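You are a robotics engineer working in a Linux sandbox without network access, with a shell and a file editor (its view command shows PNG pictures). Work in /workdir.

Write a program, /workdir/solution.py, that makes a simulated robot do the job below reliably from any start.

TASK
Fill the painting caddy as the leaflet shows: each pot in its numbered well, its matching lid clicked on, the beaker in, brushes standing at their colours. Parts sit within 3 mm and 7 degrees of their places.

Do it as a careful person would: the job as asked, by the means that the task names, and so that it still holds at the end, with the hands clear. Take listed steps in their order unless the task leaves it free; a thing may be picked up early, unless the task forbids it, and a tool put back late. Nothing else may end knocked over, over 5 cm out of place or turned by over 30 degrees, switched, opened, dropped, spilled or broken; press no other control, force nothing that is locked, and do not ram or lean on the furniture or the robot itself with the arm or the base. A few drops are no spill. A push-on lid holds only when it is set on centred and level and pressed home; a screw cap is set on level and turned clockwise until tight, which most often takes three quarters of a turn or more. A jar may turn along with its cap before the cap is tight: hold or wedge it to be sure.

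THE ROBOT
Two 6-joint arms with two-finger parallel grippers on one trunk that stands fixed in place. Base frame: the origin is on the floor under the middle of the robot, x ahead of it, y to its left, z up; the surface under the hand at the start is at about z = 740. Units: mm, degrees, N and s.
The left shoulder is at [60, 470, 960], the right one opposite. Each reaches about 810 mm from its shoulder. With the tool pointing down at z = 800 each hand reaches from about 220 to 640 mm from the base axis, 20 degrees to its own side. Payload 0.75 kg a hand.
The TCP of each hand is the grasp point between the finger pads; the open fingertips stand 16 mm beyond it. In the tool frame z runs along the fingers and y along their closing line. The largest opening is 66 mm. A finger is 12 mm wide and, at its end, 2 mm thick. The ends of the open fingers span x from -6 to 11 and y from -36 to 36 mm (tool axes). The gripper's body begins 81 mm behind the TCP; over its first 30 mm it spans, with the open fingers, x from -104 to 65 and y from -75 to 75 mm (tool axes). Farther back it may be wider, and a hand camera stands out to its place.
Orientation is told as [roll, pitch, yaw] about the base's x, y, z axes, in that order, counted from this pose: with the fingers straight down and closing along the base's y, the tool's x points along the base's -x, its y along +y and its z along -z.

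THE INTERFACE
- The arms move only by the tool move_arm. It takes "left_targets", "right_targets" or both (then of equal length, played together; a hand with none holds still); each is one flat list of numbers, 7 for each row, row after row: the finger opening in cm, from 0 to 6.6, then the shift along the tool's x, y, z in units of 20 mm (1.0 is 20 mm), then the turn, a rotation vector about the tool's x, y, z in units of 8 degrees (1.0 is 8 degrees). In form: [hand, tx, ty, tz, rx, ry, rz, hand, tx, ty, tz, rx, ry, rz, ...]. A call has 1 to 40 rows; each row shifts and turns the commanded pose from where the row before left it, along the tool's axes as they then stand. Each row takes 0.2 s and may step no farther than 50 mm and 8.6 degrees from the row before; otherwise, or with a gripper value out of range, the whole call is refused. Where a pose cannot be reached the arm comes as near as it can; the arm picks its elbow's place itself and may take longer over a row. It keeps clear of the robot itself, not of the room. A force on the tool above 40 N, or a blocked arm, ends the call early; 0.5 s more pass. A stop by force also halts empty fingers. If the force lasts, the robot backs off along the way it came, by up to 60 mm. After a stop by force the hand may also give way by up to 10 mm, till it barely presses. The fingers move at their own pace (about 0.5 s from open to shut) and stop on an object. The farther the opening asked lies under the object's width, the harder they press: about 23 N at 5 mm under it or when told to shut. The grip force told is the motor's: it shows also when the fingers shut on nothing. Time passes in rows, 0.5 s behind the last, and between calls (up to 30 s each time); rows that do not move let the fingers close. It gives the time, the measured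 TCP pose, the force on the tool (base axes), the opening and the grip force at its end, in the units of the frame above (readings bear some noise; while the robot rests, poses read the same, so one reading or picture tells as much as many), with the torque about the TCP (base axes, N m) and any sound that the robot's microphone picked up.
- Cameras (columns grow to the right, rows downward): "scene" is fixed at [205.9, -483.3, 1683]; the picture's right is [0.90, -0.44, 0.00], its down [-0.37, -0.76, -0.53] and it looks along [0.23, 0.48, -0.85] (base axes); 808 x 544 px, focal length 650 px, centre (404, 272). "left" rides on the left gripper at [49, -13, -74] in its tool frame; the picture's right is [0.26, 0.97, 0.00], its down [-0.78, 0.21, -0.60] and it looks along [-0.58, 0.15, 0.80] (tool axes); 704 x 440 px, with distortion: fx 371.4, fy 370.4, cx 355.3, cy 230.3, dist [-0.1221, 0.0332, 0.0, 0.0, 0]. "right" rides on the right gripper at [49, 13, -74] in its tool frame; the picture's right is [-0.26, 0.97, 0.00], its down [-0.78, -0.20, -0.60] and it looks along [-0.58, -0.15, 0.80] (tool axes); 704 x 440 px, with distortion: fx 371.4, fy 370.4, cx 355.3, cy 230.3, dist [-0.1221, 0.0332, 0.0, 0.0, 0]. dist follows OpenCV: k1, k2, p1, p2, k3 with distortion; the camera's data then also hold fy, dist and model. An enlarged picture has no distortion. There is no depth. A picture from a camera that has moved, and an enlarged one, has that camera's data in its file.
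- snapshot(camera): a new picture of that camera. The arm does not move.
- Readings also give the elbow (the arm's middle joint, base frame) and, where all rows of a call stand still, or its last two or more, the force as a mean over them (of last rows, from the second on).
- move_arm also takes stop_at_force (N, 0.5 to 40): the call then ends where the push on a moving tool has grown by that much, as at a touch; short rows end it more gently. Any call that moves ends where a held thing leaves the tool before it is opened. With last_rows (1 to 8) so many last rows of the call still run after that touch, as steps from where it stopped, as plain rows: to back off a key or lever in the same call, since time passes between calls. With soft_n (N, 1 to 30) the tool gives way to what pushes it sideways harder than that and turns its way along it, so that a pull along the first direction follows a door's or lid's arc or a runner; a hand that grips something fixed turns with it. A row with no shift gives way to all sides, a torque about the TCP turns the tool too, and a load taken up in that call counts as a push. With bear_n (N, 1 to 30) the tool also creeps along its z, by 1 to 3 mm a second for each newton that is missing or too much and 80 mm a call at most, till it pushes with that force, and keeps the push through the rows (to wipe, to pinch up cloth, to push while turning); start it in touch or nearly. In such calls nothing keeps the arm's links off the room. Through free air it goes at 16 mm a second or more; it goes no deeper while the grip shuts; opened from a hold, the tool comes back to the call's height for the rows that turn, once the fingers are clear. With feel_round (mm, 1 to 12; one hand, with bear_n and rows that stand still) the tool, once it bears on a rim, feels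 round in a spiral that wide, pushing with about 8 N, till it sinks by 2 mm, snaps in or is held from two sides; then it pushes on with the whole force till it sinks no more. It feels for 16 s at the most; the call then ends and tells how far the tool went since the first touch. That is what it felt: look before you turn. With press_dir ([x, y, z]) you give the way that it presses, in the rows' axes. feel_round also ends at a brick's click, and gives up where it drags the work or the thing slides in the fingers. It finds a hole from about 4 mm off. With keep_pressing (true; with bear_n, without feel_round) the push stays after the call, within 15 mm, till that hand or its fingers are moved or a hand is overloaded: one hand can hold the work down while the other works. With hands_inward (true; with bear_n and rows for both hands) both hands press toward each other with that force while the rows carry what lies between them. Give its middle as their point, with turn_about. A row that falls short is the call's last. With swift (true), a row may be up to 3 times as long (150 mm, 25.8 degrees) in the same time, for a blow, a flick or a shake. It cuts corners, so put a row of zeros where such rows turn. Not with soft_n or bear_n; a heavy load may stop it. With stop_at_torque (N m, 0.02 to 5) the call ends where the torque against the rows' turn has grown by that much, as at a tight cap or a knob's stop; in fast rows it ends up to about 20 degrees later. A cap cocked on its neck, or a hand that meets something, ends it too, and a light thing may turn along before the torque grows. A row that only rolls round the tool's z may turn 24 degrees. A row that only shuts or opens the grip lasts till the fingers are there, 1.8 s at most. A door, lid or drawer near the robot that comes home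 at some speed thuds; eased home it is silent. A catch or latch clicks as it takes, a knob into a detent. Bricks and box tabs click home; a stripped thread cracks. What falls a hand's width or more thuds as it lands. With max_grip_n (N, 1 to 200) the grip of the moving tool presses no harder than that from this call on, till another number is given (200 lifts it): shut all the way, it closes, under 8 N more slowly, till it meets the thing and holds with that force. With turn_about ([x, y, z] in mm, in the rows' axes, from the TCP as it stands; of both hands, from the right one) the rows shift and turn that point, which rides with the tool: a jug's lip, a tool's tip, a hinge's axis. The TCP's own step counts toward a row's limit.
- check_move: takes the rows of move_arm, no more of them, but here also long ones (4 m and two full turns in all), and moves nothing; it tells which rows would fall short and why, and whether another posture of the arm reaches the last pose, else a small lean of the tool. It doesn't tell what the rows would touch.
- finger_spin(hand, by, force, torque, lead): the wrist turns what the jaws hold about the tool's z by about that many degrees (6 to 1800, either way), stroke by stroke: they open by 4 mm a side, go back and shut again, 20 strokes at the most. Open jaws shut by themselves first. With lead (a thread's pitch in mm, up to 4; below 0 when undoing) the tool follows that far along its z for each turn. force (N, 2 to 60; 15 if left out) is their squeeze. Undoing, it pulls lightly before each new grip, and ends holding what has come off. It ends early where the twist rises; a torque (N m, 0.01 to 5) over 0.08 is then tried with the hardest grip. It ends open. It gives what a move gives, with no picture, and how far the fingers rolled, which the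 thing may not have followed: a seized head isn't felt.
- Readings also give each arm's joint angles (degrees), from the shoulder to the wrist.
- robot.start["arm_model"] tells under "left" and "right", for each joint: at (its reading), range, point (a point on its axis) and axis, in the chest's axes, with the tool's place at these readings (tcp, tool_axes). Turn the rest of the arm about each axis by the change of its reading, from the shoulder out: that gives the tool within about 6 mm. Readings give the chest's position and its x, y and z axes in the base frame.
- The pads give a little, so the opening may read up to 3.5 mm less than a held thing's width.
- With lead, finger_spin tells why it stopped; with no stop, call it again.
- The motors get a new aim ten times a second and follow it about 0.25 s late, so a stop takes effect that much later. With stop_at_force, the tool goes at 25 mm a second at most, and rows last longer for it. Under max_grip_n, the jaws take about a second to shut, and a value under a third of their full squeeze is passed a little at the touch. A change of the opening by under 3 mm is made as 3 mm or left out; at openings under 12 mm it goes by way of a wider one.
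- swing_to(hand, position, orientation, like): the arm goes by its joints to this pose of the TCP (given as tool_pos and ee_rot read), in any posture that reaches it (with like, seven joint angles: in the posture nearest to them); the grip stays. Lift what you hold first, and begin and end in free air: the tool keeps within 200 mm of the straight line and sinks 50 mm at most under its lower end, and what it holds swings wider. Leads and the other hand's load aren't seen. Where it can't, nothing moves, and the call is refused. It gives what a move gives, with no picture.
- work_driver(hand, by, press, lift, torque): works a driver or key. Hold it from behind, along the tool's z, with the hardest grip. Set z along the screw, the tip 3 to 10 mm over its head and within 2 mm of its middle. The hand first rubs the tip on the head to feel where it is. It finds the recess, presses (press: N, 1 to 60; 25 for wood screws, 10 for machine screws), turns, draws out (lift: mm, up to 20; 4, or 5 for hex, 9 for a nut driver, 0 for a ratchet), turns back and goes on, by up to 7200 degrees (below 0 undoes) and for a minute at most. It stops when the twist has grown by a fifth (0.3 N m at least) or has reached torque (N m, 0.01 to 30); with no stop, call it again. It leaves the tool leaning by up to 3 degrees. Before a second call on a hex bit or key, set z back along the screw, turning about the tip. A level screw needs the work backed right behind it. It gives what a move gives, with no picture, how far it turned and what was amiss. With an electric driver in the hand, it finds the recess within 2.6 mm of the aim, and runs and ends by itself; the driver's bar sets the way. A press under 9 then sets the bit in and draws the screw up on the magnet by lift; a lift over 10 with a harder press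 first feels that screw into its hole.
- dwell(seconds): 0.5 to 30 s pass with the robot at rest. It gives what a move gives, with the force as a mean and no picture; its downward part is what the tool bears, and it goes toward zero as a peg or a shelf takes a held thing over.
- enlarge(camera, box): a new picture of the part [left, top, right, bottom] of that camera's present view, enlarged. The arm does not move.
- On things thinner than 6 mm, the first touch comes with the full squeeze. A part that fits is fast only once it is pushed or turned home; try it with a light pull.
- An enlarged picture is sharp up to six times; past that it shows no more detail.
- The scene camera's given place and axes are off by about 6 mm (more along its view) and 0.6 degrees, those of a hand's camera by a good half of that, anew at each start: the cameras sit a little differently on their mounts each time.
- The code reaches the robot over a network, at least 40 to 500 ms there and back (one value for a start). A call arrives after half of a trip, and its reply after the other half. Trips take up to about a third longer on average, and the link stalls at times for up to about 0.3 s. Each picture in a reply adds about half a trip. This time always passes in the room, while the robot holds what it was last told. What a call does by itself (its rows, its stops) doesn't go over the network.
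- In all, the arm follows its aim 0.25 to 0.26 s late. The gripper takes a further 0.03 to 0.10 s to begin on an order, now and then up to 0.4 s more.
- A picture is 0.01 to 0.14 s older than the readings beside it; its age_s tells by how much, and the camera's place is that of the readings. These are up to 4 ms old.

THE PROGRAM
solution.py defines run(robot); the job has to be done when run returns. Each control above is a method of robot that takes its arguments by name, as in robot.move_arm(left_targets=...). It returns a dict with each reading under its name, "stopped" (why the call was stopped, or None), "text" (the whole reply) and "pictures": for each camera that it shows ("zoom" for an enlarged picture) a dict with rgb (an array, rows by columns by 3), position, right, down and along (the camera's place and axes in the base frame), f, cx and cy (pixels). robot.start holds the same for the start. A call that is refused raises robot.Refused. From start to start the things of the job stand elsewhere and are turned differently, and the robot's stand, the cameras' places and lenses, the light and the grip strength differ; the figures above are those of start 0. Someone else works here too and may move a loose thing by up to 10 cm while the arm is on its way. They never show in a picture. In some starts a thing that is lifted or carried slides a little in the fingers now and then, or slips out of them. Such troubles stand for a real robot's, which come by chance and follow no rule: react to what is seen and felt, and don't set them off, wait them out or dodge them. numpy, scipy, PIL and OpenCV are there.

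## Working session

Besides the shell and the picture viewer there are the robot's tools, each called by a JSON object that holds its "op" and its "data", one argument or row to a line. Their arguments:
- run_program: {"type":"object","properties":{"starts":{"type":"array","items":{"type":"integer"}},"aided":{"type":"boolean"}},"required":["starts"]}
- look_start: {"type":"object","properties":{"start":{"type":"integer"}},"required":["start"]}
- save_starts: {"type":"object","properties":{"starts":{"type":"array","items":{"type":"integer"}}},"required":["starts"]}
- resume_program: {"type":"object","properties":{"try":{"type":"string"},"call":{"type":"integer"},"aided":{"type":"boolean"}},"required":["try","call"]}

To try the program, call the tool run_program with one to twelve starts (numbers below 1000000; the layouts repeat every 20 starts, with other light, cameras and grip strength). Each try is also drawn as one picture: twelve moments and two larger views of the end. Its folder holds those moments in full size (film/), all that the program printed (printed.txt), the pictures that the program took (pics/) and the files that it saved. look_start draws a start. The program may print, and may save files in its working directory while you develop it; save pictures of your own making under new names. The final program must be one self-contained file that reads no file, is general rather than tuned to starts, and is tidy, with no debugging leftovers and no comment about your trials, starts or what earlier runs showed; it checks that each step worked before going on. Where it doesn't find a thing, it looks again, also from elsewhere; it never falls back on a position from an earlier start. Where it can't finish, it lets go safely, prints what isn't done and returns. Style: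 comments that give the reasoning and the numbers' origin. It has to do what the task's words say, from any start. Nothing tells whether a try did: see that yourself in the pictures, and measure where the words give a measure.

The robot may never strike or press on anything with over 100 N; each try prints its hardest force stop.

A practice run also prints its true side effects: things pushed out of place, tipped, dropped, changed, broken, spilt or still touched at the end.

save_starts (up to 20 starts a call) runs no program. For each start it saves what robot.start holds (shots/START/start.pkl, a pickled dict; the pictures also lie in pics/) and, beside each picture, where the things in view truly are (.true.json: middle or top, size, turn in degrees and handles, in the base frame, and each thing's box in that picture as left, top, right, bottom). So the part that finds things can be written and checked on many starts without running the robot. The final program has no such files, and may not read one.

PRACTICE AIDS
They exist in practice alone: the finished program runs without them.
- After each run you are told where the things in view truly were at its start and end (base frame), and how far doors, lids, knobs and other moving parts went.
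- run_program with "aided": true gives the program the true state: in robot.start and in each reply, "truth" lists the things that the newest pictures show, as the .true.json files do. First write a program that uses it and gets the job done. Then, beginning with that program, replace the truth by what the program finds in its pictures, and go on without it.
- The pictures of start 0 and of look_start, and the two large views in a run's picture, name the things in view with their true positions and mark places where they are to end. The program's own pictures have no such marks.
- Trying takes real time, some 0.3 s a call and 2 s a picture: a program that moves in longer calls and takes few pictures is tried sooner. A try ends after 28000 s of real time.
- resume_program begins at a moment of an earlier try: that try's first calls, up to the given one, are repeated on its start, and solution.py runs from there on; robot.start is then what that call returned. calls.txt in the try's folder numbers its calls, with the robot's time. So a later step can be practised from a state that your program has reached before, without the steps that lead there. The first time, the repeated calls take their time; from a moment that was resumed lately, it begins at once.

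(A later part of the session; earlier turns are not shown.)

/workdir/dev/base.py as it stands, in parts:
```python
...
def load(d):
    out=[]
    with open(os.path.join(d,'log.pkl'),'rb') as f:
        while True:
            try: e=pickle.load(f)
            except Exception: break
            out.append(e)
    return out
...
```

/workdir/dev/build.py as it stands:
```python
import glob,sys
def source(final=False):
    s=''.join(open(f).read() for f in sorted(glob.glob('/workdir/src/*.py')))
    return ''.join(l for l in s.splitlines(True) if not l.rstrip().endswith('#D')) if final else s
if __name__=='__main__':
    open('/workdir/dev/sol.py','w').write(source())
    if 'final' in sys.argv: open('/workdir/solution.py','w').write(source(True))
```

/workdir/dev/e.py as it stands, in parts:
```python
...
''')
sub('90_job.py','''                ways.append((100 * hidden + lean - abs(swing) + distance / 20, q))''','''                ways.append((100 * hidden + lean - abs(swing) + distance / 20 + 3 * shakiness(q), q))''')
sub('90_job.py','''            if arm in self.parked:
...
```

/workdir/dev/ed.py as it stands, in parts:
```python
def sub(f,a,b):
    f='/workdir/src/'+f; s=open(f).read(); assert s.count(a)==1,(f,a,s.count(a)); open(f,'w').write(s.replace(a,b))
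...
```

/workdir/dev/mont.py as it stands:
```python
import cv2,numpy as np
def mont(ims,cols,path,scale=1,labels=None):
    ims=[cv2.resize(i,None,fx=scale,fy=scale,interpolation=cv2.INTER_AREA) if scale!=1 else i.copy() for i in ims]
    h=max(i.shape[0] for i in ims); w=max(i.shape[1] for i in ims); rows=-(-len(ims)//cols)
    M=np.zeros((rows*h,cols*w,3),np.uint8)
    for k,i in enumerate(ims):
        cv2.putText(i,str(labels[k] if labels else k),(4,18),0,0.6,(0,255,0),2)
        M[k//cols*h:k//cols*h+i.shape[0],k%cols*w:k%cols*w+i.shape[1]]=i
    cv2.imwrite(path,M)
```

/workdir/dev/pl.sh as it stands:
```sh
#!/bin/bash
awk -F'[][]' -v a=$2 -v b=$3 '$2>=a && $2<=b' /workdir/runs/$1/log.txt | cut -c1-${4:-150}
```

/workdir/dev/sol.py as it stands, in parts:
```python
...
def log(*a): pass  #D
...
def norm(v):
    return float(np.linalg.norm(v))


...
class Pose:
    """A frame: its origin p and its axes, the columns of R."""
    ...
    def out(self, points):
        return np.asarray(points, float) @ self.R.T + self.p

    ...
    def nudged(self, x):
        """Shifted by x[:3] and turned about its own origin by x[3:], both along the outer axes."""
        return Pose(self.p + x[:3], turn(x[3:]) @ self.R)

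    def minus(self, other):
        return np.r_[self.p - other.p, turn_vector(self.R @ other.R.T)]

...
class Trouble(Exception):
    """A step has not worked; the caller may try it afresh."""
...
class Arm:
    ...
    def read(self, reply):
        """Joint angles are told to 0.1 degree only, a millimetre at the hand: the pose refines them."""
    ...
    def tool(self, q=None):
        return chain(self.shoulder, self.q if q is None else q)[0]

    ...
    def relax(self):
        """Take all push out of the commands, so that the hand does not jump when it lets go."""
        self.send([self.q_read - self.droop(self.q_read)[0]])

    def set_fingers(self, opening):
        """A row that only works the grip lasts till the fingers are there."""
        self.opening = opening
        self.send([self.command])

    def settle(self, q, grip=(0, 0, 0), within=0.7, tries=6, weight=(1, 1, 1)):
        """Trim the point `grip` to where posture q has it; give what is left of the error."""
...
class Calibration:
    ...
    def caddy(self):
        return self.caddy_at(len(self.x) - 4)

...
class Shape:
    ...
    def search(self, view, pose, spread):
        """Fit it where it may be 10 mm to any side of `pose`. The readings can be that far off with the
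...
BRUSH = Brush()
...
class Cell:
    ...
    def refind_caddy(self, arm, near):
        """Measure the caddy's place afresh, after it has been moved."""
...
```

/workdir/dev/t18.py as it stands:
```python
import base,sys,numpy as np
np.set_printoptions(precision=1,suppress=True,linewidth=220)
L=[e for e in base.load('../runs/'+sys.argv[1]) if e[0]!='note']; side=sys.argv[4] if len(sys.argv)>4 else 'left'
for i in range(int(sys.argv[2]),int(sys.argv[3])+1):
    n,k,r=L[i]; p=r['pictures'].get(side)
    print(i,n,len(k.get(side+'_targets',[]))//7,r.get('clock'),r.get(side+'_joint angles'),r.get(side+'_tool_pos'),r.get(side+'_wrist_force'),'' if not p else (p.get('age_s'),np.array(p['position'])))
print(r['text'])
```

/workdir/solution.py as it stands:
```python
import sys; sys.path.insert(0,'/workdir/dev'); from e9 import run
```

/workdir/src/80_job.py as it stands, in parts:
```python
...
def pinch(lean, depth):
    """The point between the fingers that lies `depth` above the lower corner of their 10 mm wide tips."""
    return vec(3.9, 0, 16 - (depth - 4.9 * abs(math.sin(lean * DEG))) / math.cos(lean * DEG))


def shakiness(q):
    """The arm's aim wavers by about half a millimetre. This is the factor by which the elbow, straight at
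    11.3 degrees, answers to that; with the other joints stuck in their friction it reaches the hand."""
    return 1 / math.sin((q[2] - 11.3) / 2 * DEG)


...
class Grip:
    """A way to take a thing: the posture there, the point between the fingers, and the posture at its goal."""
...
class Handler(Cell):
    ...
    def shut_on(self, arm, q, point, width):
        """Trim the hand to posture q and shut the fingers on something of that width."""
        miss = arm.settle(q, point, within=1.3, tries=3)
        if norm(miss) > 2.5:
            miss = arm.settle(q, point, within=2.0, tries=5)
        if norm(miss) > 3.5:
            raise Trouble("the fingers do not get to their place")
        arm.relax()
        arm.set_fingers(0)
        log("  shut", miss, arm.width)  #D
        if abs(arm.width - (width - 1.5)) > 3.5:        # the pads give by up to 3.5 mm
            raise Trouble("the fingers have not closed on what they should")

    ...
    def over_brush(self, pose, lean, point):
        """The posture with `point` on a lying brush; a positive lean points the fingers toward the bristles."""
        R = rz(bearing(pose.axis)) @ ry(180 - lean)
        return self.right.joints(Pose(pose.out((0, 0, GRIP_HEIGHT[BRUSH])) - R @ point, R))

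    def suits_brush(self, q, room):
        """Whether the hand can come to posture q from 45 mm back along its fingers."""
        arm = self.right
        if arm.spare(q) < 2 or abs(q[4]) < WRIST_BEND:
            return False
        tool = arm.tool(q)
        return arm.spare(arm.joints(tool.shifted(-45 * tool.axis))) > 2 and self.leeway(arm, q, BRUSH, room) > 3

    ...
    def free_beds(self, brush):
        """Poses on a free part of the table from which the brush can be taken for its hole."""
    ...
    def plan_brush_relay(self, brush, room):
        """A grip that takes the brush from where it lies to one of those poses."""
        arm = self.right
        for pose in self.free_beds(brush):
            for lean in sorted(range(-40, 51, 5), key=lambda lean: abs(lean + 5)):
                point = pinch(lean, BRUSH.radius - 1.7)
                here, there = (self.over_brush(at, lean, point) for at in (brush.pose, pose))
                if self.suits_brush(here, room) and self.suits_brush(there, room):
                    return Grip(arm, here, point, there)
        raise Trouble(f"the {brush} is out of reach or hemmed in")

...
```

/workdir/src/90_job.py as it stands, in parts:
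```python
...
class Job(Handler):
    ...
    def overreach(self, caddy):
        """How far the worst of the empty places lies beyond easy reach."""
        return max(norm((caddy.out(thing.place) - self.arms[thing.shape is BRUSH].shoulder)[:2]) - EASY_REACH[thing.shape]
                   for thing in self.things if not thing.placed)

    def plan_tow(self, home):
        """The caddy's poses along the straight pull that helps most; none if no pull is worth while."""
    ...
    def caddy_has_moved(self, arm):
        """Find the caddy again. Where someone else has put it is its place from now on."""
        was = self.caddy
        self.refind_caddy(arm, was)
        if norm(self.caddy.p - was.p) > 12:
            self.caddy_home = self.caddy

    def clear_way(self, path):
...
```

```bash
cd /workdir; sed -n 49,125p runs/032_start3013/log.txt | cut -c1-190; echo; bash dev/pl.sh 032_start3015 640 735 170 | head -60
```

```text
[51] tow 30.925456074585327 10 [-12.69  24.3    0.     0.     0.    -6.03]
[51] relay pink pot left [400. 180. 740.] 0
[54]   hover 91 100 [-0.62  0.3   0.09] pink
[56]   close 94 101 [-0.24  0.06 -0.22 -0.09  0.11  0.  ]
[59]   shut [-0.87 -0.33 -0.19] 30.7
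[62]   hold 74 80 0 0 [ 0.81 -0.84 -0.1  -0.38  0.    0.  ] 30.7
[64]   pushed 1.5 [-0.45  0.64  0.09] [-0.8  2.6  7.4] 30.7 False
[67] relay black pot left [440. 220. 740.] 0
[69]   hover 87 101 [-1.08  0.46 -0.08] black
[71]   close 92 102 [ 0.31  0.09 -0.09 -0.03 -0.    0.  ]
[77]   shut [ 0.36 -0.35  1.45] 30.7
[80]   hold 67 80 0 0 [ 1.03 -0.23 -0.18 -0.29 -0.39 -0.  ] 30.4
[82]   pushed 1.5 [-1.63 -0.06 -0.2 ] [-7.1  5.1  6.5] 30.7 False
[88]   caddy_in 119 129 [-0.16  0.43  0.13  0.05  0.07  0.06]
[92]   shut [ 0.2   0.24 -1.15] 20.0
[98] caddy 483 488 [  5.37 -11.91  -0.15  -0.03  -0.01   0.03]
[98] tow 12.16393922302791 5 [-13.52  23.92   0.06   0.     0.    -9.14]
[98] relay blue lid right [380.   0. 740.] 0
[100]   hover 69 72 [0.29 0.14 0.09] blue
[102]   close 67 71 [ 0.02 -0.07  0.26 -0.03  0.06 -0.  ]
[106]   shut [-0.86 -0.83  0.14] 35.4
[109]   hold 55 55 0 0 [0.61 0.81 0.57 0.11 0.12 0.  ] 35.4
[111]   pushed 1.5 [ 0.3  -1.29 -0.46] [-3.  -5.8  5.8] 35.4 False
[116]   caddy_in 10 124 [-0.11 -0.59 -0.86  0.18  0.01 -0.02]
[118] caddy 493 494 [ 11.48 -28.4   -0.03   0.    -0.03   0.5 ]
[118] tow 40.691779473354586 19 [-33.51  24.05   0.     0.     0.   -13.21]
[120]   caddy_in 119 129 [-0.17  1.09  0.08  0.05  0.11  0.09]
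[124]   shut [ 0.65 -0.31 -0.44] 20.3
[130] caddy 486 490 [ 6.84 -8.76 -0.15 -0.04 -0.03  1.81]
[130] tow 27.30584756487417 12 [-27.2   30.65  -0.01   0.     0.   -13.77]
[130] relay white beaker left [400. 100. 740.] 0
[133]   hover 83 90 [-1.45 -0.27 -0.09] white
[135]   close 83 95 [ 0.12  0.07 -0.28 -0.06  0.05  0.  ]
[138]   shut [ 0.41 -0.05 -0.35] 50.5
[142]   hold 69 79 0 0 [-1.1   1.    0.13  0.15  0.26 -0.  ] 50.5
[146]   pushed 1.5 [ 0.85 -0.83 -0.01] [0.35 0.35 5.49] 50.5 False
[153]   caddy_in 115 128 [-0.1   0.94  0.19  0.03  0.02  0.05]
[157]   shut [-0.02  0.12 -0.63] 20.0
[163] caddy 489 492 [  6.63 -10.28   0.04   0.02  -0.02   0.68]
[166]   hover 99 106 [-1.46  0.78  0.04] yellow
[166] fetch yellow pot [-20.87  36.62  99.8    0.    11.58  -0.  ] [-35.28  52.04  64.42   0.    31.53  -0.  ]
[168]   close 100 104 [ 0.01 -0.04  0.01 -0.14  0.04 -0.  ]
[172]   shut [-0.56  0.89 -0.18] 30.7
[176]   hold 64 85 -3 -16 [ 0.39 -0.06  0.11  0.18 -0.38  0.  ] 30.7
[176]   caddy_in 99 100 [-0.03  0.21 -0.42 -0.15 -0.13 -0.01]
[178]   ready [ 0.21 -0.45  0.51]
[179]   pushed 1 [-0.86  0.04 -2.24] [-10.9   8.3   3.1] 30.7 False
[180]   pushed 3 [-0.12 -0.48  0.35] [0.5 1.4 8.3] 30.7 False
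[181]   caddy_in 65 72 [-0.15  0.26 -0.15 -0.22  0.05 -0.1 ]
[185]   caddy_in 124 124 [ 0.02  0.14 -0.13 -0.18 -0.01 -0.04]
[185]   check yellow pot 70 76 [-0.59 -0.03  0.68 -0.07 -0.01 -0.  ] yellow
[185] DUMP yellow_pot
[185] ===== orange pot
[185] tow 12.318651294886536 6 [-30.55  24.56   0.01   0.     0.   -16.63]
[185] relay red lid right [320.   0. 740.] 0
[188]   hover 69 71 [ 0.41 -0.44  0.13] red
[190]   close 64 70 [-0.36 -0.42  0.12 -0.04 -0.    0.  ]
[193]   shut [-0.42 -0.46  0.12] 35.1
[196]   hold 50 54 0 0 [ 0.08  0.1   0.27 -0.07  0.25  0.  ] 35.1
[198]   pushed 1.5 [-0.38 -0.95 -0.48] [ -5.3 -10.    5.3] 35.1 False
[203]   caddy_in 118 128 [-0.04  0.93  0.15 -0.01 -0.01  0.07]
[209]   shut [-0.07  0.36 -0.48] 20.0
[215] caddy 456 464 [ 3.93 -2.26 -0.03  0.    0.01  0.52]
[219]   hover 92 105 [-0.53 -0.23  0.52] orange
[219] fetch orange pot [-24.96  15.92 147.83   0.   -17.75  -0.  ] [-43.15  55.55  58.15  17.62  34.91 -29.72]
[222]   close 100 105 [ 0.13  0.2  -0.26 -0.06 -0.06  0.  ]
[225]   shut [-0.47  0.02 -0.59] 30.4
[229]   hold 77 86 0 0 [ 0.09 -0.04 -0.22 -0.23 -0.12 -0.  ] 30.4
[229]   caddy_in 67 75 [-0.55  0.01 -0.37 -0.17 -0.1   0.09]
[232]   ready [ 0.   -0.11 -0.81]
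[233]   pushed 1 [-0.74  0.86 -3.53] [0.7 0.5 2.5] 30.4 False
[234]   pushed 3 [ 0.15 -0.14  0.05] [-4.3  3.6  8.4] 30.4 False
[235]   caddy_in 56 60 [-0.41  0.32 -0.62 -0.21 -0.02 -0.  ]
[239]   caddy_in 105 110 [-0.53  0.19 -0.4  -0.12 -0.03  0.02]
[239]   check orange pot 69 76 [-0.24 -0.16  0.73 -0.08  0.1   0.  ] orange
[239] DUMP orange_pot
[239] ===== red pot

[644]   caddy_in 100 108 [ 0.14 -0.88  0.04 -0.    0.04  0.03]
[644]   check white brush 75 79 [ 0.12  0.35 -0.19 -0.94 -1.19  0.  ] white
[644] DUMP white_brush
[644] ===== orange brush
[648]   seen orange brush [ 513.67 -250.95  755.75] 98 112 195 [-0.97 -1.28 -0.95]
[651]   hover 57 64 [-2.13  1.48 -0.11  0.01  0.05 -0.14]
[651] fetch orange brush False [19.31 66.14 35.56  2.68 82.54 31.75] [ 35.    35.2  100.28   0.    49.52  -0.  ]
[654]   close 55 68 [-0.74  0.42 -0.06  0.    0.02 -0.04]
[660]   shut [-0.39 -0.57 -1.02] 10.1
[661] HEARD None STOP stopped in row 3 (right hand): the held thing left the tool; the commanded pose is now the measured one []
[661] TROUBLE stopped in row 3 (right hand): the held thing left the tool; the commanded pose is now the measured one
[665] ===== orange brush
[669]   caddy_in 71 78 [-0.64 -0.11 -0.38  0.05  0.04  0.01]
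[669]   check orange brush 22 74 [-0.09 -0.83  0.84 -0.63  0.97 -0.  ] orange
[671]   caddy_in 73 80 [-0.42  0.14 -0.15  0.01  0.04  0.02]
[671]   check orange brush 22 61 [-0.69  0.12  0.05 -0.31 -0.39  0.  ] orange
[674]   caddy_in 106 116 [ 0.49 -1.46 -0.45 -0.06  0.02  0.05]
[674]   check orange brush 18 79 [-0.51  0.04  0.12 -0.48 -0.88  0.  ] orange
[678]   seen orange brush [ 514.25 -250.44  748.13] 108 112 300 
[680]   seen orange brush [ 511.62 -250.03  755.1 ] 88 98 190 [-2.63  0.41  6.97]
[682]   hover 58 66 [ 0.01  1.13  0.09 -0.01 -0.03 -0.12]
[682] fetch orange brush False [19.46 66.59 34.74  2.65 82.92 31.32] [ 35.    35.2  100.28   0.    49.52  -0.  ]
[684]   close 54 68 [ 0.07  0.52 -0.24  0.01  0.03 -0.04]
[690]   shut [ 1.19  0.28 -1.2 ] 11.5
[693]   hold 45 56 0 0 [ 1.74  1.19  0.02  0.05  0.3  -0.  ] 11.5
[695]   pushed 1 [-0.25 -0.77 -0.55] [-0.3 -0.3  2.8] 11.5 False
[701]   shut [-0.9   0.69 -0.29] 11.5
[705]   hold 51 59 0 0 [ 2.46  1.11 -0.32 -0.26 -0.23  0.  ] 11.5
[709]   caddy_in 95 107 [-0.68  0.07 -0.16 -0.01  0.01  0.06]
[711]   caddy_in 96 112 [-0.91 -0.88 -0.36 -0.09 -0.08  0.15]
[711]   brush 140 161 [-0.82 -2.65  1.51 -0.09  0.62  0.  ] 0
[714]   ready [-0.58 -0.36 -0.31]
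[716]   pushed 1 [ 0.31 -0.1  -1.6 ] [-5.06 -4.28  2.89] 11.5 False
[718]   pushed 3 [-1.52 -0.8  -1.75] [-1.64 -0.71  5.54] 11.5 False
[726]   caddy_in 66 75 [-0.79 -0.32 -0.21 -0.   -0.02  0.03]
[726]   check orange brush 76 79 [ 1.38 -0.73 -2.27 -0.41 -0.4   0.  ] orange
[726] DUMP orange_brush
[728]   caddy_in 100 105 [ 0.25  0.23 -0.04  0.01  0.02 -0.  ]
[728]   check yellow lid 68 74 [ 0.4  -0.61 -0.22  0.35 -0.09 -0.  ] yellow
[728]   caddy_in 100 105 [ 0.25  0.23 -0.04  0.01  0.02 -0.  ]
[728]   check orange lid 73 74 [ 0.53 -0.1  -0.31  0.31 -0.53  0.  ] orange
[728]   caddy_in 100 105 [ 0.25  0.23 -0.04  0.01  0.02 -0.  ]
[728]   check red lid 73 74 [ 0.25 -0.8  -0.29  0.32 -0.43  0.  ] red
[728]   caddy_in 100 105 [ 0.25  0.23 -0.04  0.01  0.02 -0.  ]
[728]   check pink lid 57 61 [ 0.12 -0.3   0.47 -0.28 -0.33  0.  ] pink
[728]   caddy_in 100 105 [ 0.25  0.23 -0.04  0.01  0.02 -0.  ]
[728]   check purple lid 70 73 [ 0.15 -0.11 -0.64  0.52 -0.04 -0.  ] purple
[728]   caddy_in 100 105 [ 0.25  0.23 -0.04  0.01  0.02 -0.  ]
[728]   check blue lid 61 69 [ 0.54  0.11  0.1   1.06  0.23 -0.  ] blue
[728]   caddy_in 100 105 [ 0.25  0.23 -0.04  0.01  0.02 -0.  ]
[728]   check green lid 28 35 [ 0.68 -0.96 -0.13 -0.35  1.75 -0.  ] None
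[728]   caddy_in 100 105 [ 0.25  0.23 -0.04  0.01  0.02 -0.  ]
[728]   check black lid 0 0 [0. 0. 0. 0. 0. 0.] None
[728]   caddy_in 100 105 [ 0.25  0.23 -0.04  0.01  0.02 -0.  ]
[728]   check white beaker 0 0 [0. 0. 0. 0. 0. 0.] None
[728]   caddy_in 100 105 [ 0.25  0.23 -0.04  0.01  0.02 -0.  ]
[728]   check teal brush 54 57 [-0.58  0.09 -1.63 -0.6  -0.1  -0.  ] teal
[728]   caddy_in 100 105 [ 0.25  0.23 -0.04  0.01  0.02 -0.  ]
[728]   check white brush 0 0 [0. 0. 0. 0. 0. 0.] None
[728]   caddy_in 100 105 [ 0.25  0.23 -0.04  0.01  0.02 -0.  ]
```

```bash
cd /workdir/dev; python3 t18.py 032_start3015 648 664 right; python3 t18.py 032_start3015 680 693 right; cat sh2.py; ls ../runs/032_start3015 | head -20; sed -n 650,665p ../runs/032_start3015/calls.txt | cut -c1-200
```

```text
648 snapshot 0 None None None None (0.101, array([ 535.7, -260.1,  948.8]))
649 move_arm 7 882.0 [18.6, 65.7, 0.0, 27.4, 4.0, 89.4, 31.3] [613.6, -268.8, 814.1] [-7.4, -3.3, 1.9] 
650 move_arm 1 882.8 [18.6, 65.7, 0.0, 27.5, 4.0, 88.9, 31.3] [614.6, -268.7, 812.8] [6.9, 2.8, 1.3] 
651 snapshot 0 None None None None (0.11, array([ 574.8, -249.9,  889.7]))
652 move_arm 1 883.8 [18.6, 65.8, 0.0, 27.8, 4.1, 88.7, 31.4] [614.4, -268.8, 811.1] [18.5, 5.1, -1.9] 
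653 move_arm 4 885.1 [18.7, 64.5, 0.0, 34.5, 4.1, 83.5, 31.4] [608.6, -268.7, 789.5] [20.7, 6.4, -4.3] 
654 snapshot 0 None None None None (0.099, array([ 569.7, -249.8,  866.8]))
655 move_arm 6 887.1 [18.9, 66.1, 0.0, 35.5, 4.1, 81.4, 31.5] [605.8, -267.8, 767.5] [-15.6, -6.2, 1.8] 
656 move_arm 1 887.9 [18.9, 65.8, 0.0, 35.1, 4.2, 80.9, 31.4] [609.9, -266.3, 772.7] [17.7, 6.7, -4.0] 
657 move_arm 1 888.8 [18.9, 65.7, 0.0, 35.5, 4.2, 81.1, 31.4] [607.9, -267.0, 771.6] [8.9, 3.2, -2.3] 
658 move_arm 1 889.5 [18.9, 65.8, 0.0, 35.5, 4.2, 81.0, 31.4] [608.1, -266.9, 771.3] [-8.0, -2.9, 2.8] 
659 move_arm 1 890.3 [18.9, 65.8, 0.0, 34.7, 4.2, 81.8, 31.4] [608.8, -266.4, 775.1] [-15.7, -4.4, 1.9] 
660 move_arm 1 891.3 [18.9, 65.8, 0.0, 34.6, 4.2, 81.8, 31.4] [609.0, -266.3, 775.4] [-7.4, -3.5, 3.5] 
661 move_arm 5 892.8 [18.9, 65.2, 0.0, 33.7, 4.3, 83.4, 31.5] [609.8, -266.8, 785.6] [13.6, 5.3, -1.9] 
662 move_arm 1 893.5 [18.9, 65.2, 0.0, 33.8, 4.3, 83.4, 31.5] [609.7, -266.8, 785.4] [13.1, 4.4, -1.7] 
663 move_arm 1 894.5 [18.9, 65.2, 0.0, 33.9, 4.3, 83.7, 31.5] [608.1, -267.0, 785.7] [-3.9, -1.0, -2.6] 
664 move_arm 5 896.1 [18.7, 65.8, 0.0, 20.1, 4.2, 96.7, 32.0] [612.5, -267.6, 851.3] [-16.2, -5.1, 1.4] 
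clock: 896.1
left_tool_pos: [333.1, 429.3, 960.4]
left_ee_rot: [-0.7, -12.2, -5.7]
left_wrist_force: [0.4, 0.3, 0.1]
left_moment: [-0.03, 0.05, -0.03]
left_grip_width: 66.1
left_grip_force: 0.1
left_joint angles: [8.4, -20.0, 0.0, 130.8, 0.1, 57.0, 2.5]
left_elbow: [14.0, 477.1, 1262.0]
right_tool_pos: [612.5, -267.6, 851.3]
right_ee_rot: [2.2, 4.4, -12.8]
right_wrist_force: [-16.2, -5.1, 1.4]
right_moment: [0.0, -0.09, 0.12]
right_grip_width: 12.9
right_grip_force: 0.1
right_joint angles: [18.7, 65.8, 0.0, 20.1, 4.2, 96.7, 32.0]
right_elbow: [342.2, -373.7, 1029.0]
right joints allow a turn about the tool's z of: [140.0, -200.0]
chest position: [0.2, 0.1, 960.0]
chest axes: [[1.0, 0.0, -0.0001], [0.0, 1.0, 0.0], [0.0001, 0.0, 1.0]]
680 snapshot 0 None None None None (0.096, array([ 537.2, -260.1,  942.8]))
681 move_arm 8 923.7 [18.8, 65.0, 0.0, 28.4, 4.0, 88.8, 30.8] [612.8, -267.4, 815.5] [-9.2, -2.4, 1.1] 
682 snapshot 0 None None None None (0.112, array([ 572.9, -249.1,  892.5]))
683 move_arm 5 925.5 [18.9, 66.0, 0.0, 32.7, 4.1, 84.2, 30.9] [608.9, -267.0, 783.2] [7.2, 2.3, 0.4] 
684 snapshot 0 None None None None (0.11, array([ 569.8, -248.2,  860.7]))
685 move_arm 5 927.4 [19.0, 66.3, 0.0, 35.0, 4.1, 81.3, 31.0] [607.7, -267.0, 768.5] [7.5, 1.5, 0.8] 
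686 move_arm 1 928.1 [19.0, 65.8, 0.0, 35.2, 4.1, 81.0, 31.0] [609.1, -266.1, 772.2] [19.0, 6.1, -3.0] 
687 move_arm 1 928.9 [19.0, 65.8, 0.0, 36.0, 4.2, 80.7, 31.0] [606.7, -266.6, 768.5] [6.5, 1.6, 0.7] 
688 move_arm 1 929.7 [19.1, 65.9, 0.0, 35.2, 4.2, 81.5, 31.1] [606.9, -266.2, 770.9] [-16.0, -7.1, 1.5] 
689 move_arm 1 930.5 [19.1, 66.0, 0.0, 35.7, 4.1, 81.4, 31.1] [604.9, -266.8, 767.2] [-5.4, -1.7, -2.1] 
690 move_arm 1 931.5 [19.1, 66.1, 0.0, 35.4, 4.2, 81.5, 31.1] [605.7, -266.6, 768.6] [10.0, 3.7, -0.1] 
691 move_arm 5 933.1 [19.1, 64.2, 0.0, 35.6, 4.2, 83.3, 31.2] [604.3, -266.5, 787.3] [10.1, 3.2, -4.8] 
692 move_arm 13 936.3 [34.9, 32.3, 0.0, 99.7, 1.2, 50.9, -0.3] [405.6, -224.9, 781.6] [1.0, 0.8, 2.9] 
693 snapshot 0 None None None None (0.097, array([ 362.5, -241.3,  857.5]))
taken
import sys,base,cv2,re,show
from mont import mont
S=[]; cache={}
for a in sys.argv[3:]:
    run,ns=a.split(':'); 
    if run not in cache: cache[run]=show.shots(run)
    for n in ns.split(','): S+=[(run[-4:]+' '+s[0],s[1]) for s in cache[run] if s[0].split(' ')[0]==n]
mont([cv2.resize(base.img(s[1]),(704,440),interpolation=cv2.INTER_AREA) for s in S],int(sys.argv[1]),'/workdir/tmp/m.png',float(sys.argv[2]),[s[0] for s in S])
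black_lid.job
black_pot.job
blue_lid.job
blue_pot.job
calls.txt
film
film.png
green_lid.job
green_pot.job
log.pkl
log.txt
orange_brush.job
orange_lid.job
orange_pot.job
pics
pink_lid.job
pink_pot.job
printed.txt
purple_lid.job
purple_pot.job
650 882.8 s move_arm
651 882.9 s snapshot
652 883.8 s move_arm
653 885.1 s move_arm
654 885.2 s snapshot
655 887.1 s move_arm
656 887.9 s move_arm
657 888.8 s move_arm
658 889.5 s move_arm
659 890.3 s move_arm
660 891.3 s move_arm
661 892.8 s move_arm
662 893.5 s move_arm
663 894.5 s move_arm
664 896.1 s move_arm
665 896.9 s move_arm
```

```bash
cd /workdir/dev; cat t18.py; cat dbg.py; cat > t30.py <<'E'
import sys,glob,pickle,re,numpy as np
rows=[]
for d in sorted(sum([glob.glob('/workdir/runs/%s_*'%n) for n in sys.argv[1:]],[])):
    txt=open(d+'/log.txt').read().splitlines()
    L=pickle.load(open(d+'/log.pkl','rb'))
    break
print(type(L),len(L)); print(L[10] if not isinstance(L,dict) else list(L)[:5])
E
python3 t30.py 032 | cut -c1-1500
```

```text
import base,sys,numpy as np
np.set_printoptions(precision=1,suppress=True,linewidth=220)
L=[e for e in base.load('../runs/'+sys.argv[1]) if e[0]!='note']; side=sys.argv[4] if len(sys.argv)>4 else 'left'
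for i in range(int(sys.argv[2]),int(sys.argv[3])+1):
    n,k,r=L[i]; p=r['pictures'].get(side)
    print(i,n,len(k.get(side+'_targets',[]))//7,r.get('clock'),r.get(side+'_joint angles'),r.get(side+'_tool_pos'),r.get(side+'_wrist_force'),'' if not p else (p.get('age_s'),np.array(p['position'])))
print(r['text'])
"""wraps the solution for practice runs: log file, recorder, state dumps"""
import sol,base,pickle,time,traceback,numpy as np
np.set_printoptions(precision=2,suppress=True,linewidth=200)
def wrap(robot):
    robot=base.Rec(robot); F=open('log.txt','w'); t0=time.process_time()
    sol.log=lambda *a: print('[%d]'%robot.n,*a,file=F,flush=True)
    def mark(job,arm,**k):
        import sys
        f=sys._getframe(2); tag=f.f_code.co_name if f.f_code.co_name!='look_at' else f.f_back.f_code.co_name
        robot.note(tag='%d %s'%(robot.n,tag),side=arm.side,eye=arm.eye(),tool=arm.tool(),mount=arm.mount,width=arm.width,caddy=job.caddy,hold=arm.hold if arm.held else None,**k)
    sol.mark=mark
    return robot
def dump(job,name):
    r=job.robot; job.robot=None
    for a in job.arms: a.robot=None
    pickle.dump((r.n,job),open(name+'.job','wb')); job.robot=r
    for a in job.arms: a.robot=r
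    sol.log('DUMP',name)
def restore(path,robot):
    n,job=pickle.load(open(path,'rb')); job.robot=robot
    for a in job.arms: a.robot=robot
    g={s.name:s for s in(sol.POT,sol.LID,sol.BEAKER,sol.BRUSH)}
    for t in job.things: t.shape=g[t.shape.name]
    return job
<class 'tuple'> 3Traceback (most recent call last):
  File "/workdir/dev/t30.py", line 7, in <module>
    print(type(L),len(L)); print(L[10] if not isinstance(L,dict) else list(L)[:5])
                                 ~^^^^
IndexError: tuple index out of range
```

```bash
cd /workdir/dev; cat > t30.py <<'E'
import sys,glob,re,base,numpy as np
np.set_printoptions(precision=1,suppress=True,linewidth=220)
R=[]
for d in sorted(sum([glob.glob('/workdir/runs/%s_*'%n) for n in sys.argv[1:]],[])):
    L=[e for e in base.load(d) if e[0]!='note']; kind=None
    for l in open(d+'/log.txt'):
        m=re.match(r'\[(\d+)\] (fetch|relay) \w+ (\w+)',l)
        if m: kind=m.group(3)
        if ' tow ' in l: kind='tow'
        m=re.match(r'\[(\d+)\]   shut \[(.*)\] (.*)',l)
        if m:
            n=int(m.group(1)); miss=np.array(m.group(2).split(),float); w=float(m.group(3))
            side='left' if 'left_targets' in L[n][1] else 'right'
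            a,b=(np.array(L[k][2][side+'_tool_pos']) for k in (n-2,n))
            R.append((kind,L[n][2][side+'_joint angles'][3],*(miss-(b-a)),w,d[-4:],n))
for kind in ('pot','lid','beaker','brush'):
    for lo,hi in((0,40),(40,50),(50,60),(60,80),(80,180)):
        S=[r for r in R if r[0]==kind and lo<=r[1]<hi]
        if S:
            A=np.array([r[2:6] for r in S]); print(kind,lo,hi,len(S),'rms',np.sqrt((A[:,:3]**2).mean(0)),'z range',A[:,2].min().round(1),A[:,2].max().round(1),'w',A[:,3].min(),A[:,3].max())
for r in R:
    if abs(r[4])>3: print(r[0],np.array(r[1:6]),r[6:])
E
python3 t30.py 029 032
```

```text
pot 40 50 2 rms [0.5 1.1 0.5] z range -0.7 -0.4 w 30.3 30.4
pot 50 60 1 rms [0.7 0.2 0.2] z range -0.2 -0.2 w 30.6 30.6
pot 60 80 4 rms [0.8 0.4 1.6] z range -2.4 1.3 w 20.0 30.7
pot 80 180 188 rms [0.9 0.9 0.6] z range -1.9 2.5 w 30.2 30.8
lid 0 40 2 rms [2.4 2.  5.3] z range -7.0 -2.8 w 34.2 34.8
lid 40 50 29 rms [1.2 0.7 1.1] z range -1.9 1.4 w 20.5 35.4
lid 50 60 58 rms [1.1 0.9 1.5] z range -4.8 1.5 w 34.6 35.6
lid 60 80 114 rms [0.9 0.9 0.9] z range -3.4 1.2 w 34.7 35.5
lid 80 180 148 rms [0.9 0.8 0.7] z range -2.2 0.9 w 20.0 35.6
beaker 40 50 5 rms [1.1 0.5 1.8] z range -3.0 0.7 w 49.5 50.7
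beaker 50 60 2 rms [1.  1.1 2.7] z range -3.2 -2.0 w 49.8 50.5
beaker 60 80 4 rms [0.4 0.6 0.7] z range -0.9 -0.4 w 50.2 50.5
beaker 80 180 15 rms [0.9 0.8 0.8] z range -2.3 1.0 w 20.0 50.4
brush 0 40 12 rms [1.9 0.6 3.1] z range -5.1 5.9 w 10.1 11.6
brush 40 50 28 rms [1.  0.7 1.1] z range -2.8 2.0 w 11.1 11.6
brush 50 60 17 rms [0.8 0.7 1. ] z range -2.3 1.6 w 11.2 11.6
brush 60 80 43 rms [0.8 0.7 0.7] z range -2.3 1.1 w 11.2 11.6
brush 80 180 2 rms [1.3 0.3 0.4] z range -0.4 0.4 w 11.4 11.4
brush [36.4  4.1  0.7  5.9 11.6] ('3000', 604)
brush [32.  -0.2  0.3 -3.8 11.4] ('3001', 570)
beaker [50.  -1.1  1.6 -3.2 49.8] ('3002', 509)
brush [35.7 -1.4 -0.8 -4.7 11.2] ('3006', 649)
lid [71.5 -0.9  1.9 -3.4 34.8] ('3007', 502)
lid [53.5 -3.5 -1.8 -4.8 34.8] ('3008', 503)
lid [34.6 -2.5  2.9 -7.  34.2] ('3009', 373)
lid [54.8 -2.5 -2.4 -4.5 35.1] ('3013', 526)
brush [34.6 -1.3 -1.2 -5.1 10.1] ('3015', 660)
lid [59.9 -2.  -1.3 -3.1 35.1] ('3016', 376)
beaker [48.6 -2.2  0.5 -3.  49.5] ('3016', 582)
```

```bash
cd /workdir/dev; cat ed.py; cat > /tmp/p.py <<'E'
import sys; sys.path.insert(0,'/workdir/dev')
from ed import *
sub('80_job.py','''        miss = arm.settle(q, point, within=1.3, tries=3)
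        if norm(miss) > 2.5:
            miss = arm.settle(q, point, within=2.0, tries=5)
        if norm(miss) > 3.5:
            raise Trouble("the fingers do not get to their place")
        arm.relax()
        arm.set_fingers(0)
''','''        for within in (1.3, 2.0, 2.0, 2.0):
            arm.settle(q, point, within, tries=3)
            arm.relax()         # with a straight elbow even this can move the hand
            miss = arm.tool(q).out(point) - arm.tool().out(point)
            if norm(miss) < within + 1.5:
                break
        else:
            raise Trouble("the fingers do not get to their place")
        arm.set_fingers(0)
''')
sub('80_job.py','''        """A grip that takes the brush from where it lies to one of those poses."""
        arm = self.right
        for pose in self.free_beds(brush):
            for lean in sorted(range(-40, 51, 5), key=lambda lean: abs(lean + 5)):
                point = pinch(lean, BRUSH.radius - 1.7)
                here, there = (self.over_brush(at, lean, point) for at in (brush.pose, pose))
                if self.suits_brush(here, room) and self.suits_brush(there, room):
                    return Grip(arm, here, point, there)
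''','''        """A grip that takes the brush from where it lies to one of those poses: as upright as is steady."""
        for pose in self.free_beds(brush):
            ways = []
            for lean in range(-40, 51, 5):
                point = pinch(lean, BRUSH.radius - 1.7)
                here, there = (self.over_brush(at, lean, point) for at in (brush.pose, pose))
                if self.suits_brush(here, room) and self.suits_brush(there, room):
                    ways.append((((lean + 5) / 30) ** 2 + shakiness(here), Grip(self.right, here, point, there)))
            if ways:
                return min(ways, key=lambda way: way[0])[1]
''')
sub('90_job.py','''        """Find the caddy again. Where someone else has put it is its place from now on."""
        was = self.caddy
        self.refind_caddy(arm, was)
        if norm(self.caddy.p - was.p) > 12:
            self.caddy_home = self.caddy
''','''        """Find the caddy again. A shift by someone else does not count toward the robot's own pulls; if it
        has taken the caddy too far for what is left of them, the count begins anew."""
        was = self.caddy
        self.refind_caddy(arm, was)
        if norm(self.caddy.p - was.p) > 12:
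            self.caddy_home = self.caddy_home.nudged(self.caddy.minus(was))
            if self.overreach([self.caddy, *self.plan_tow(self.caddy_home)][-1]) > 25:
                self.caddy_home = Pose(self.caddy.p, self.caddy_home.R)
''')
E
python3 /tmp/p.py; python3 build.py; cat p3.py | head -80
```

```text
def sub(f,a,b):
    f='/workdir/src/'+f; s=open(f).read(); assert s.count(a)==1,(f,a,s.count(a)); open(f,'w').write(s.replace(a,b))
def swap(f,start,end,b):
    """replace from `start` up to (not including) `end`"""
    f='/workdir/src/'+f; s=open(f).read(); assert s.count(start)==1,(f,start,s.count(start)); i=s.index(start); j=s.index(end,i+1) if end else len(s); open(f,'w').write(s[:i]+b+s[j:])
"""offline planner test on surveyed layouts, with noise and optional moved things"""
from sol import *
import sol,dbg,glob,pickle,sys,time
np.set_printoptions(precision=0,suppress=True,linewidth=220)
def lean(arm,q): return round(angle_between(arm.tool(q).axis,-UP))
def simulate(path,seed,moves):
    rng=np.random.default_rng(seed); J=dbg.restore(path,None); out=[]
    J.survey_views=None
    if isinstance(J.rack,list): J.rack=dict(zip(J.brushes,J.rack))
    for t in J.things:
        if t.pose: t.pose=t.pose.shifted(np.r_[rng.normal(0,1,2),0])
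    J.hover=lambda t,g:True; J.reach_to=lambda t,g:None; cur=[]
    J.take=lambda t,g:cur.append(t)
    def set_down(arm,q,spot): cur[-1].pose=Pose(spot)
    J.set_down=set_down
    sol.log=lambda *a: out.append(' '.join(map(str,a))) if a[0].startswith('make') else None
    try:
        if J.overreach(J.caddy)>7:
            p=J.plan_tow(J.caddy)
            if p: J.clear_way(p); J.caddy=p[-1]
    except Trouble as e: out.append('FAIL tow %s'%e)
    moved=set(rng.choice(17,moves,replace=False))
    for k,t in enumerate(J.things):
        if t.pose:
            if k in moved:
                for _ in range(100):
                    p=t.pose.p+rng.uniform(30,100)*rz(rng.uniform(0,360))[:,0]
                    if J.room([t]).gap(p+body_points(t.shape),table=False)>10 and 310<p[0]<740 and min(norm((p-a.shoulder)[:2]) for a in J.arms)<740: t.pose=Pose(p); break
            try:
                if t.shape is BRUSH:
                    room=J.room([t],rack=False); J.plan_brush(t,t.pose,room) or J.plan_brush_relay(t,room)
                else: J.fetch_round(t)
            except Trouble as e: out.append('FAIL(%s at %s: %s)'%(t,J.caddy.into(t.pose.p)[:2],e))
        else: out.append('unseen %s'%t)
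        t.placed=True
    return out
if __name__=='__main__':
    seen={}
    for f in sorted(glob.glob('../runs/*/survey.job')):
        if int(f.split('/')[2][:3])>=16: seen[int(f.split('start')[1].split('/')[0])%20]=f
    for i,f in sorted(seen.items()):
        for seed in range(int(sys.argv[1])):
            t0=time.time(); print(i,seed,simulate(f,seed*100+i,int(sys.argv[2])),'%.0fs'%(time.time()-t0),flush=True)
```

```bash
cd /workdir/dev; timeout 500 python3 p3.py 1 0 | cut -c1-200; cat > lint.py <<'E'
import ast,build,re,collections
s=build.source(True); t=ast.parse(s)
print(len(s.splitlines()),'lines; longest',max(map(len,s.splitlines())), 'over 120:',sum(len(l)>120 for l in s.splitlines()))
names=collections.Counter(n.id for n in ast.walk(t) if isinstance(n,ast.Name) and isinstance(n.ctx,ast.Load))
attrs=collections.Counter(n.attr for n in ast.walk(t) if isinstance(n,ast.Attribute) and isinstance(n.ctx,ast.Load))
for n in ast.walk(t):
    if isinstance(n,(ast.FunctionDef,ast.ClassDef)) and not names[n.name] and not attrs[n.name] and not n.name.startswith('__'): print('unused def',n.name)
    if isinstance(n,ast.Attribute) and isinstance(n.ctx,ast.Store) and not attrs[n.attr]: print('unused attr',n.attr,n.lineno)
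    if isinstance(n,ast.FunctionDef):
        loads={m.id for m in ast.walk(n) if isinstance(m,ast.Name) and isinstance(m.ctx,ast.Load)}
        st={m.id for m in ast.walk(n) if isinstance(m,ast.Name) and isinstance(m.ctx,ast.Store)}|{a.arg for a in n.args.args}|{m.name for m in ast.walk(n) if isinstance(m,ast.ExceptHandler) and m.name}
        u=st-loads-{'_','self'}
        if u: print('unused local',n.name,u)
for n in t.body:
    if isinstance(n,ast.Assign):
        for m in ast.walk(n):
            if isinstance(m,ast.Name) and isinstance(m.ctx,ast.Store) and not names[m.id]: print('unused const',m.id)
for i,l in enumerate(s.splitlines(),1):
    if re.search(r'\blog\(|\bmark\(|\bdump\(|open\(|#D',l) and 'np.log' not in l: print(i,l)
    if len(l)>120: print('long',i,len(l))
E
python3 lint.py
```

```text
0 0 [] 2s
1 0 [] 2s
2 0 [] 2s
3 0 [] 2s
4 0 [] 2s
5 0 [] 2s
6 0 [] 2s
7 0 [] 2s
8 0 [] 2s
9 0 [] 2s
10 0 [] 2s
11 0 [] 2s
12 0 [] 2s
13 0 [] 2s
14 0 [] 2s
15 0 [] 2s
16 0 [] 2s
17 0 [] 2s
18 0 [] 2s
19 0 [] 2s
2159 lines; longest 126 over 120: 8
unused def wrap
unused def run
unused local put_in {'miss'}
unused local make_safe {'trouble'}
unused attr force 187
unused attr size 428
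long 297 125
long 1239 124
long 1469 121
long 1576 126
long 1759 125
long 1824 122
long 1970 126
long 2043 124
```

```bash
cd /workdir/dev; python3 -c "
import build
for i,l in enumerate(build.source(True).splitlines(),1):
    if len(l)>120: print(i,l)
"; grep -n "\.size\b" *.py | grep -v "^sol.py" | head -5; grep -n "wrap(" *.py | grep -v "dbg.wrap\|^sol.py" | head
```

```text
297         sag = vec(0, 0.0033 * upper + 0.0018 * fore, 0.0017 * fore, 0, 0, 0) + vec(0, 0.0009, 0.0005, 0.003, 0.002, 0) * hand
1239                 fit = fit_edges([view], Pose(), finger_outline(arm.width), (4, 4, 4, 0.2, 0.2, 0.2), (40, 30, 20, 10, 5, 3))
1469             spots = (spot for spot in self.free_spots(thing, vec(400, np.clip(thing.pose.p[1], 0, 500), TABLE), keep_off)
1576         guesses = [(0, 0, 1.2), (0, 0, 2.5)] + [(down, tip, 2.5) for tip in (0, 8, -8, 16, -16) for down in (3, 6, 0, 10, -3)]
1759             return arm.solve(q, Pose(on_table(tool.out(middle)) + (BRUSH.radius + height) * UP - R @ middle, R), middle, 0.3)
1824         return max(norm((caddy.out(thing.place) - self.arms[thing.shape is BRUSH].shoulder)[:2]) - EASY_REACH[thing.shape]
1970                 hidden = any(behind_cylinder(np.array([end, end - 10 * UP]), arm.eye(q).p, foot, radius + 7, height + 3).any()
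2043                 and angle_between(fit.pose.axis, UP) < 7 and colour_of(view, thing.shape, fit.pose) in (thing.colour, None))
c3.py:15:    X=np.array([hue_saturation_value(d[1]) for d in D if d[0]==n]); X[:,0]=wrap(X[:,0]-HUES.get(n,0))+HUES.get(n,0)
dbg.py:4:def wrap(robot):
t10.py:10:            br.append('%s%d:%.0f,%.1f,%d'%(col[0],k,norm((f.pose.out((0,0,80))-W)[:2]),wrap(bearing(f.pose.axis)-b['yaw']-90),f.share*100))
t5.py:19:                if f: br.append('%s%d:%.0f,%.1f,%d'%(col[0],k,norm((f.pose.out((0,0,80))-W[nm])[:2]),wrap(bearing(f.pose.axis)-T[nm]['yaw']-90),f.share*100))
```

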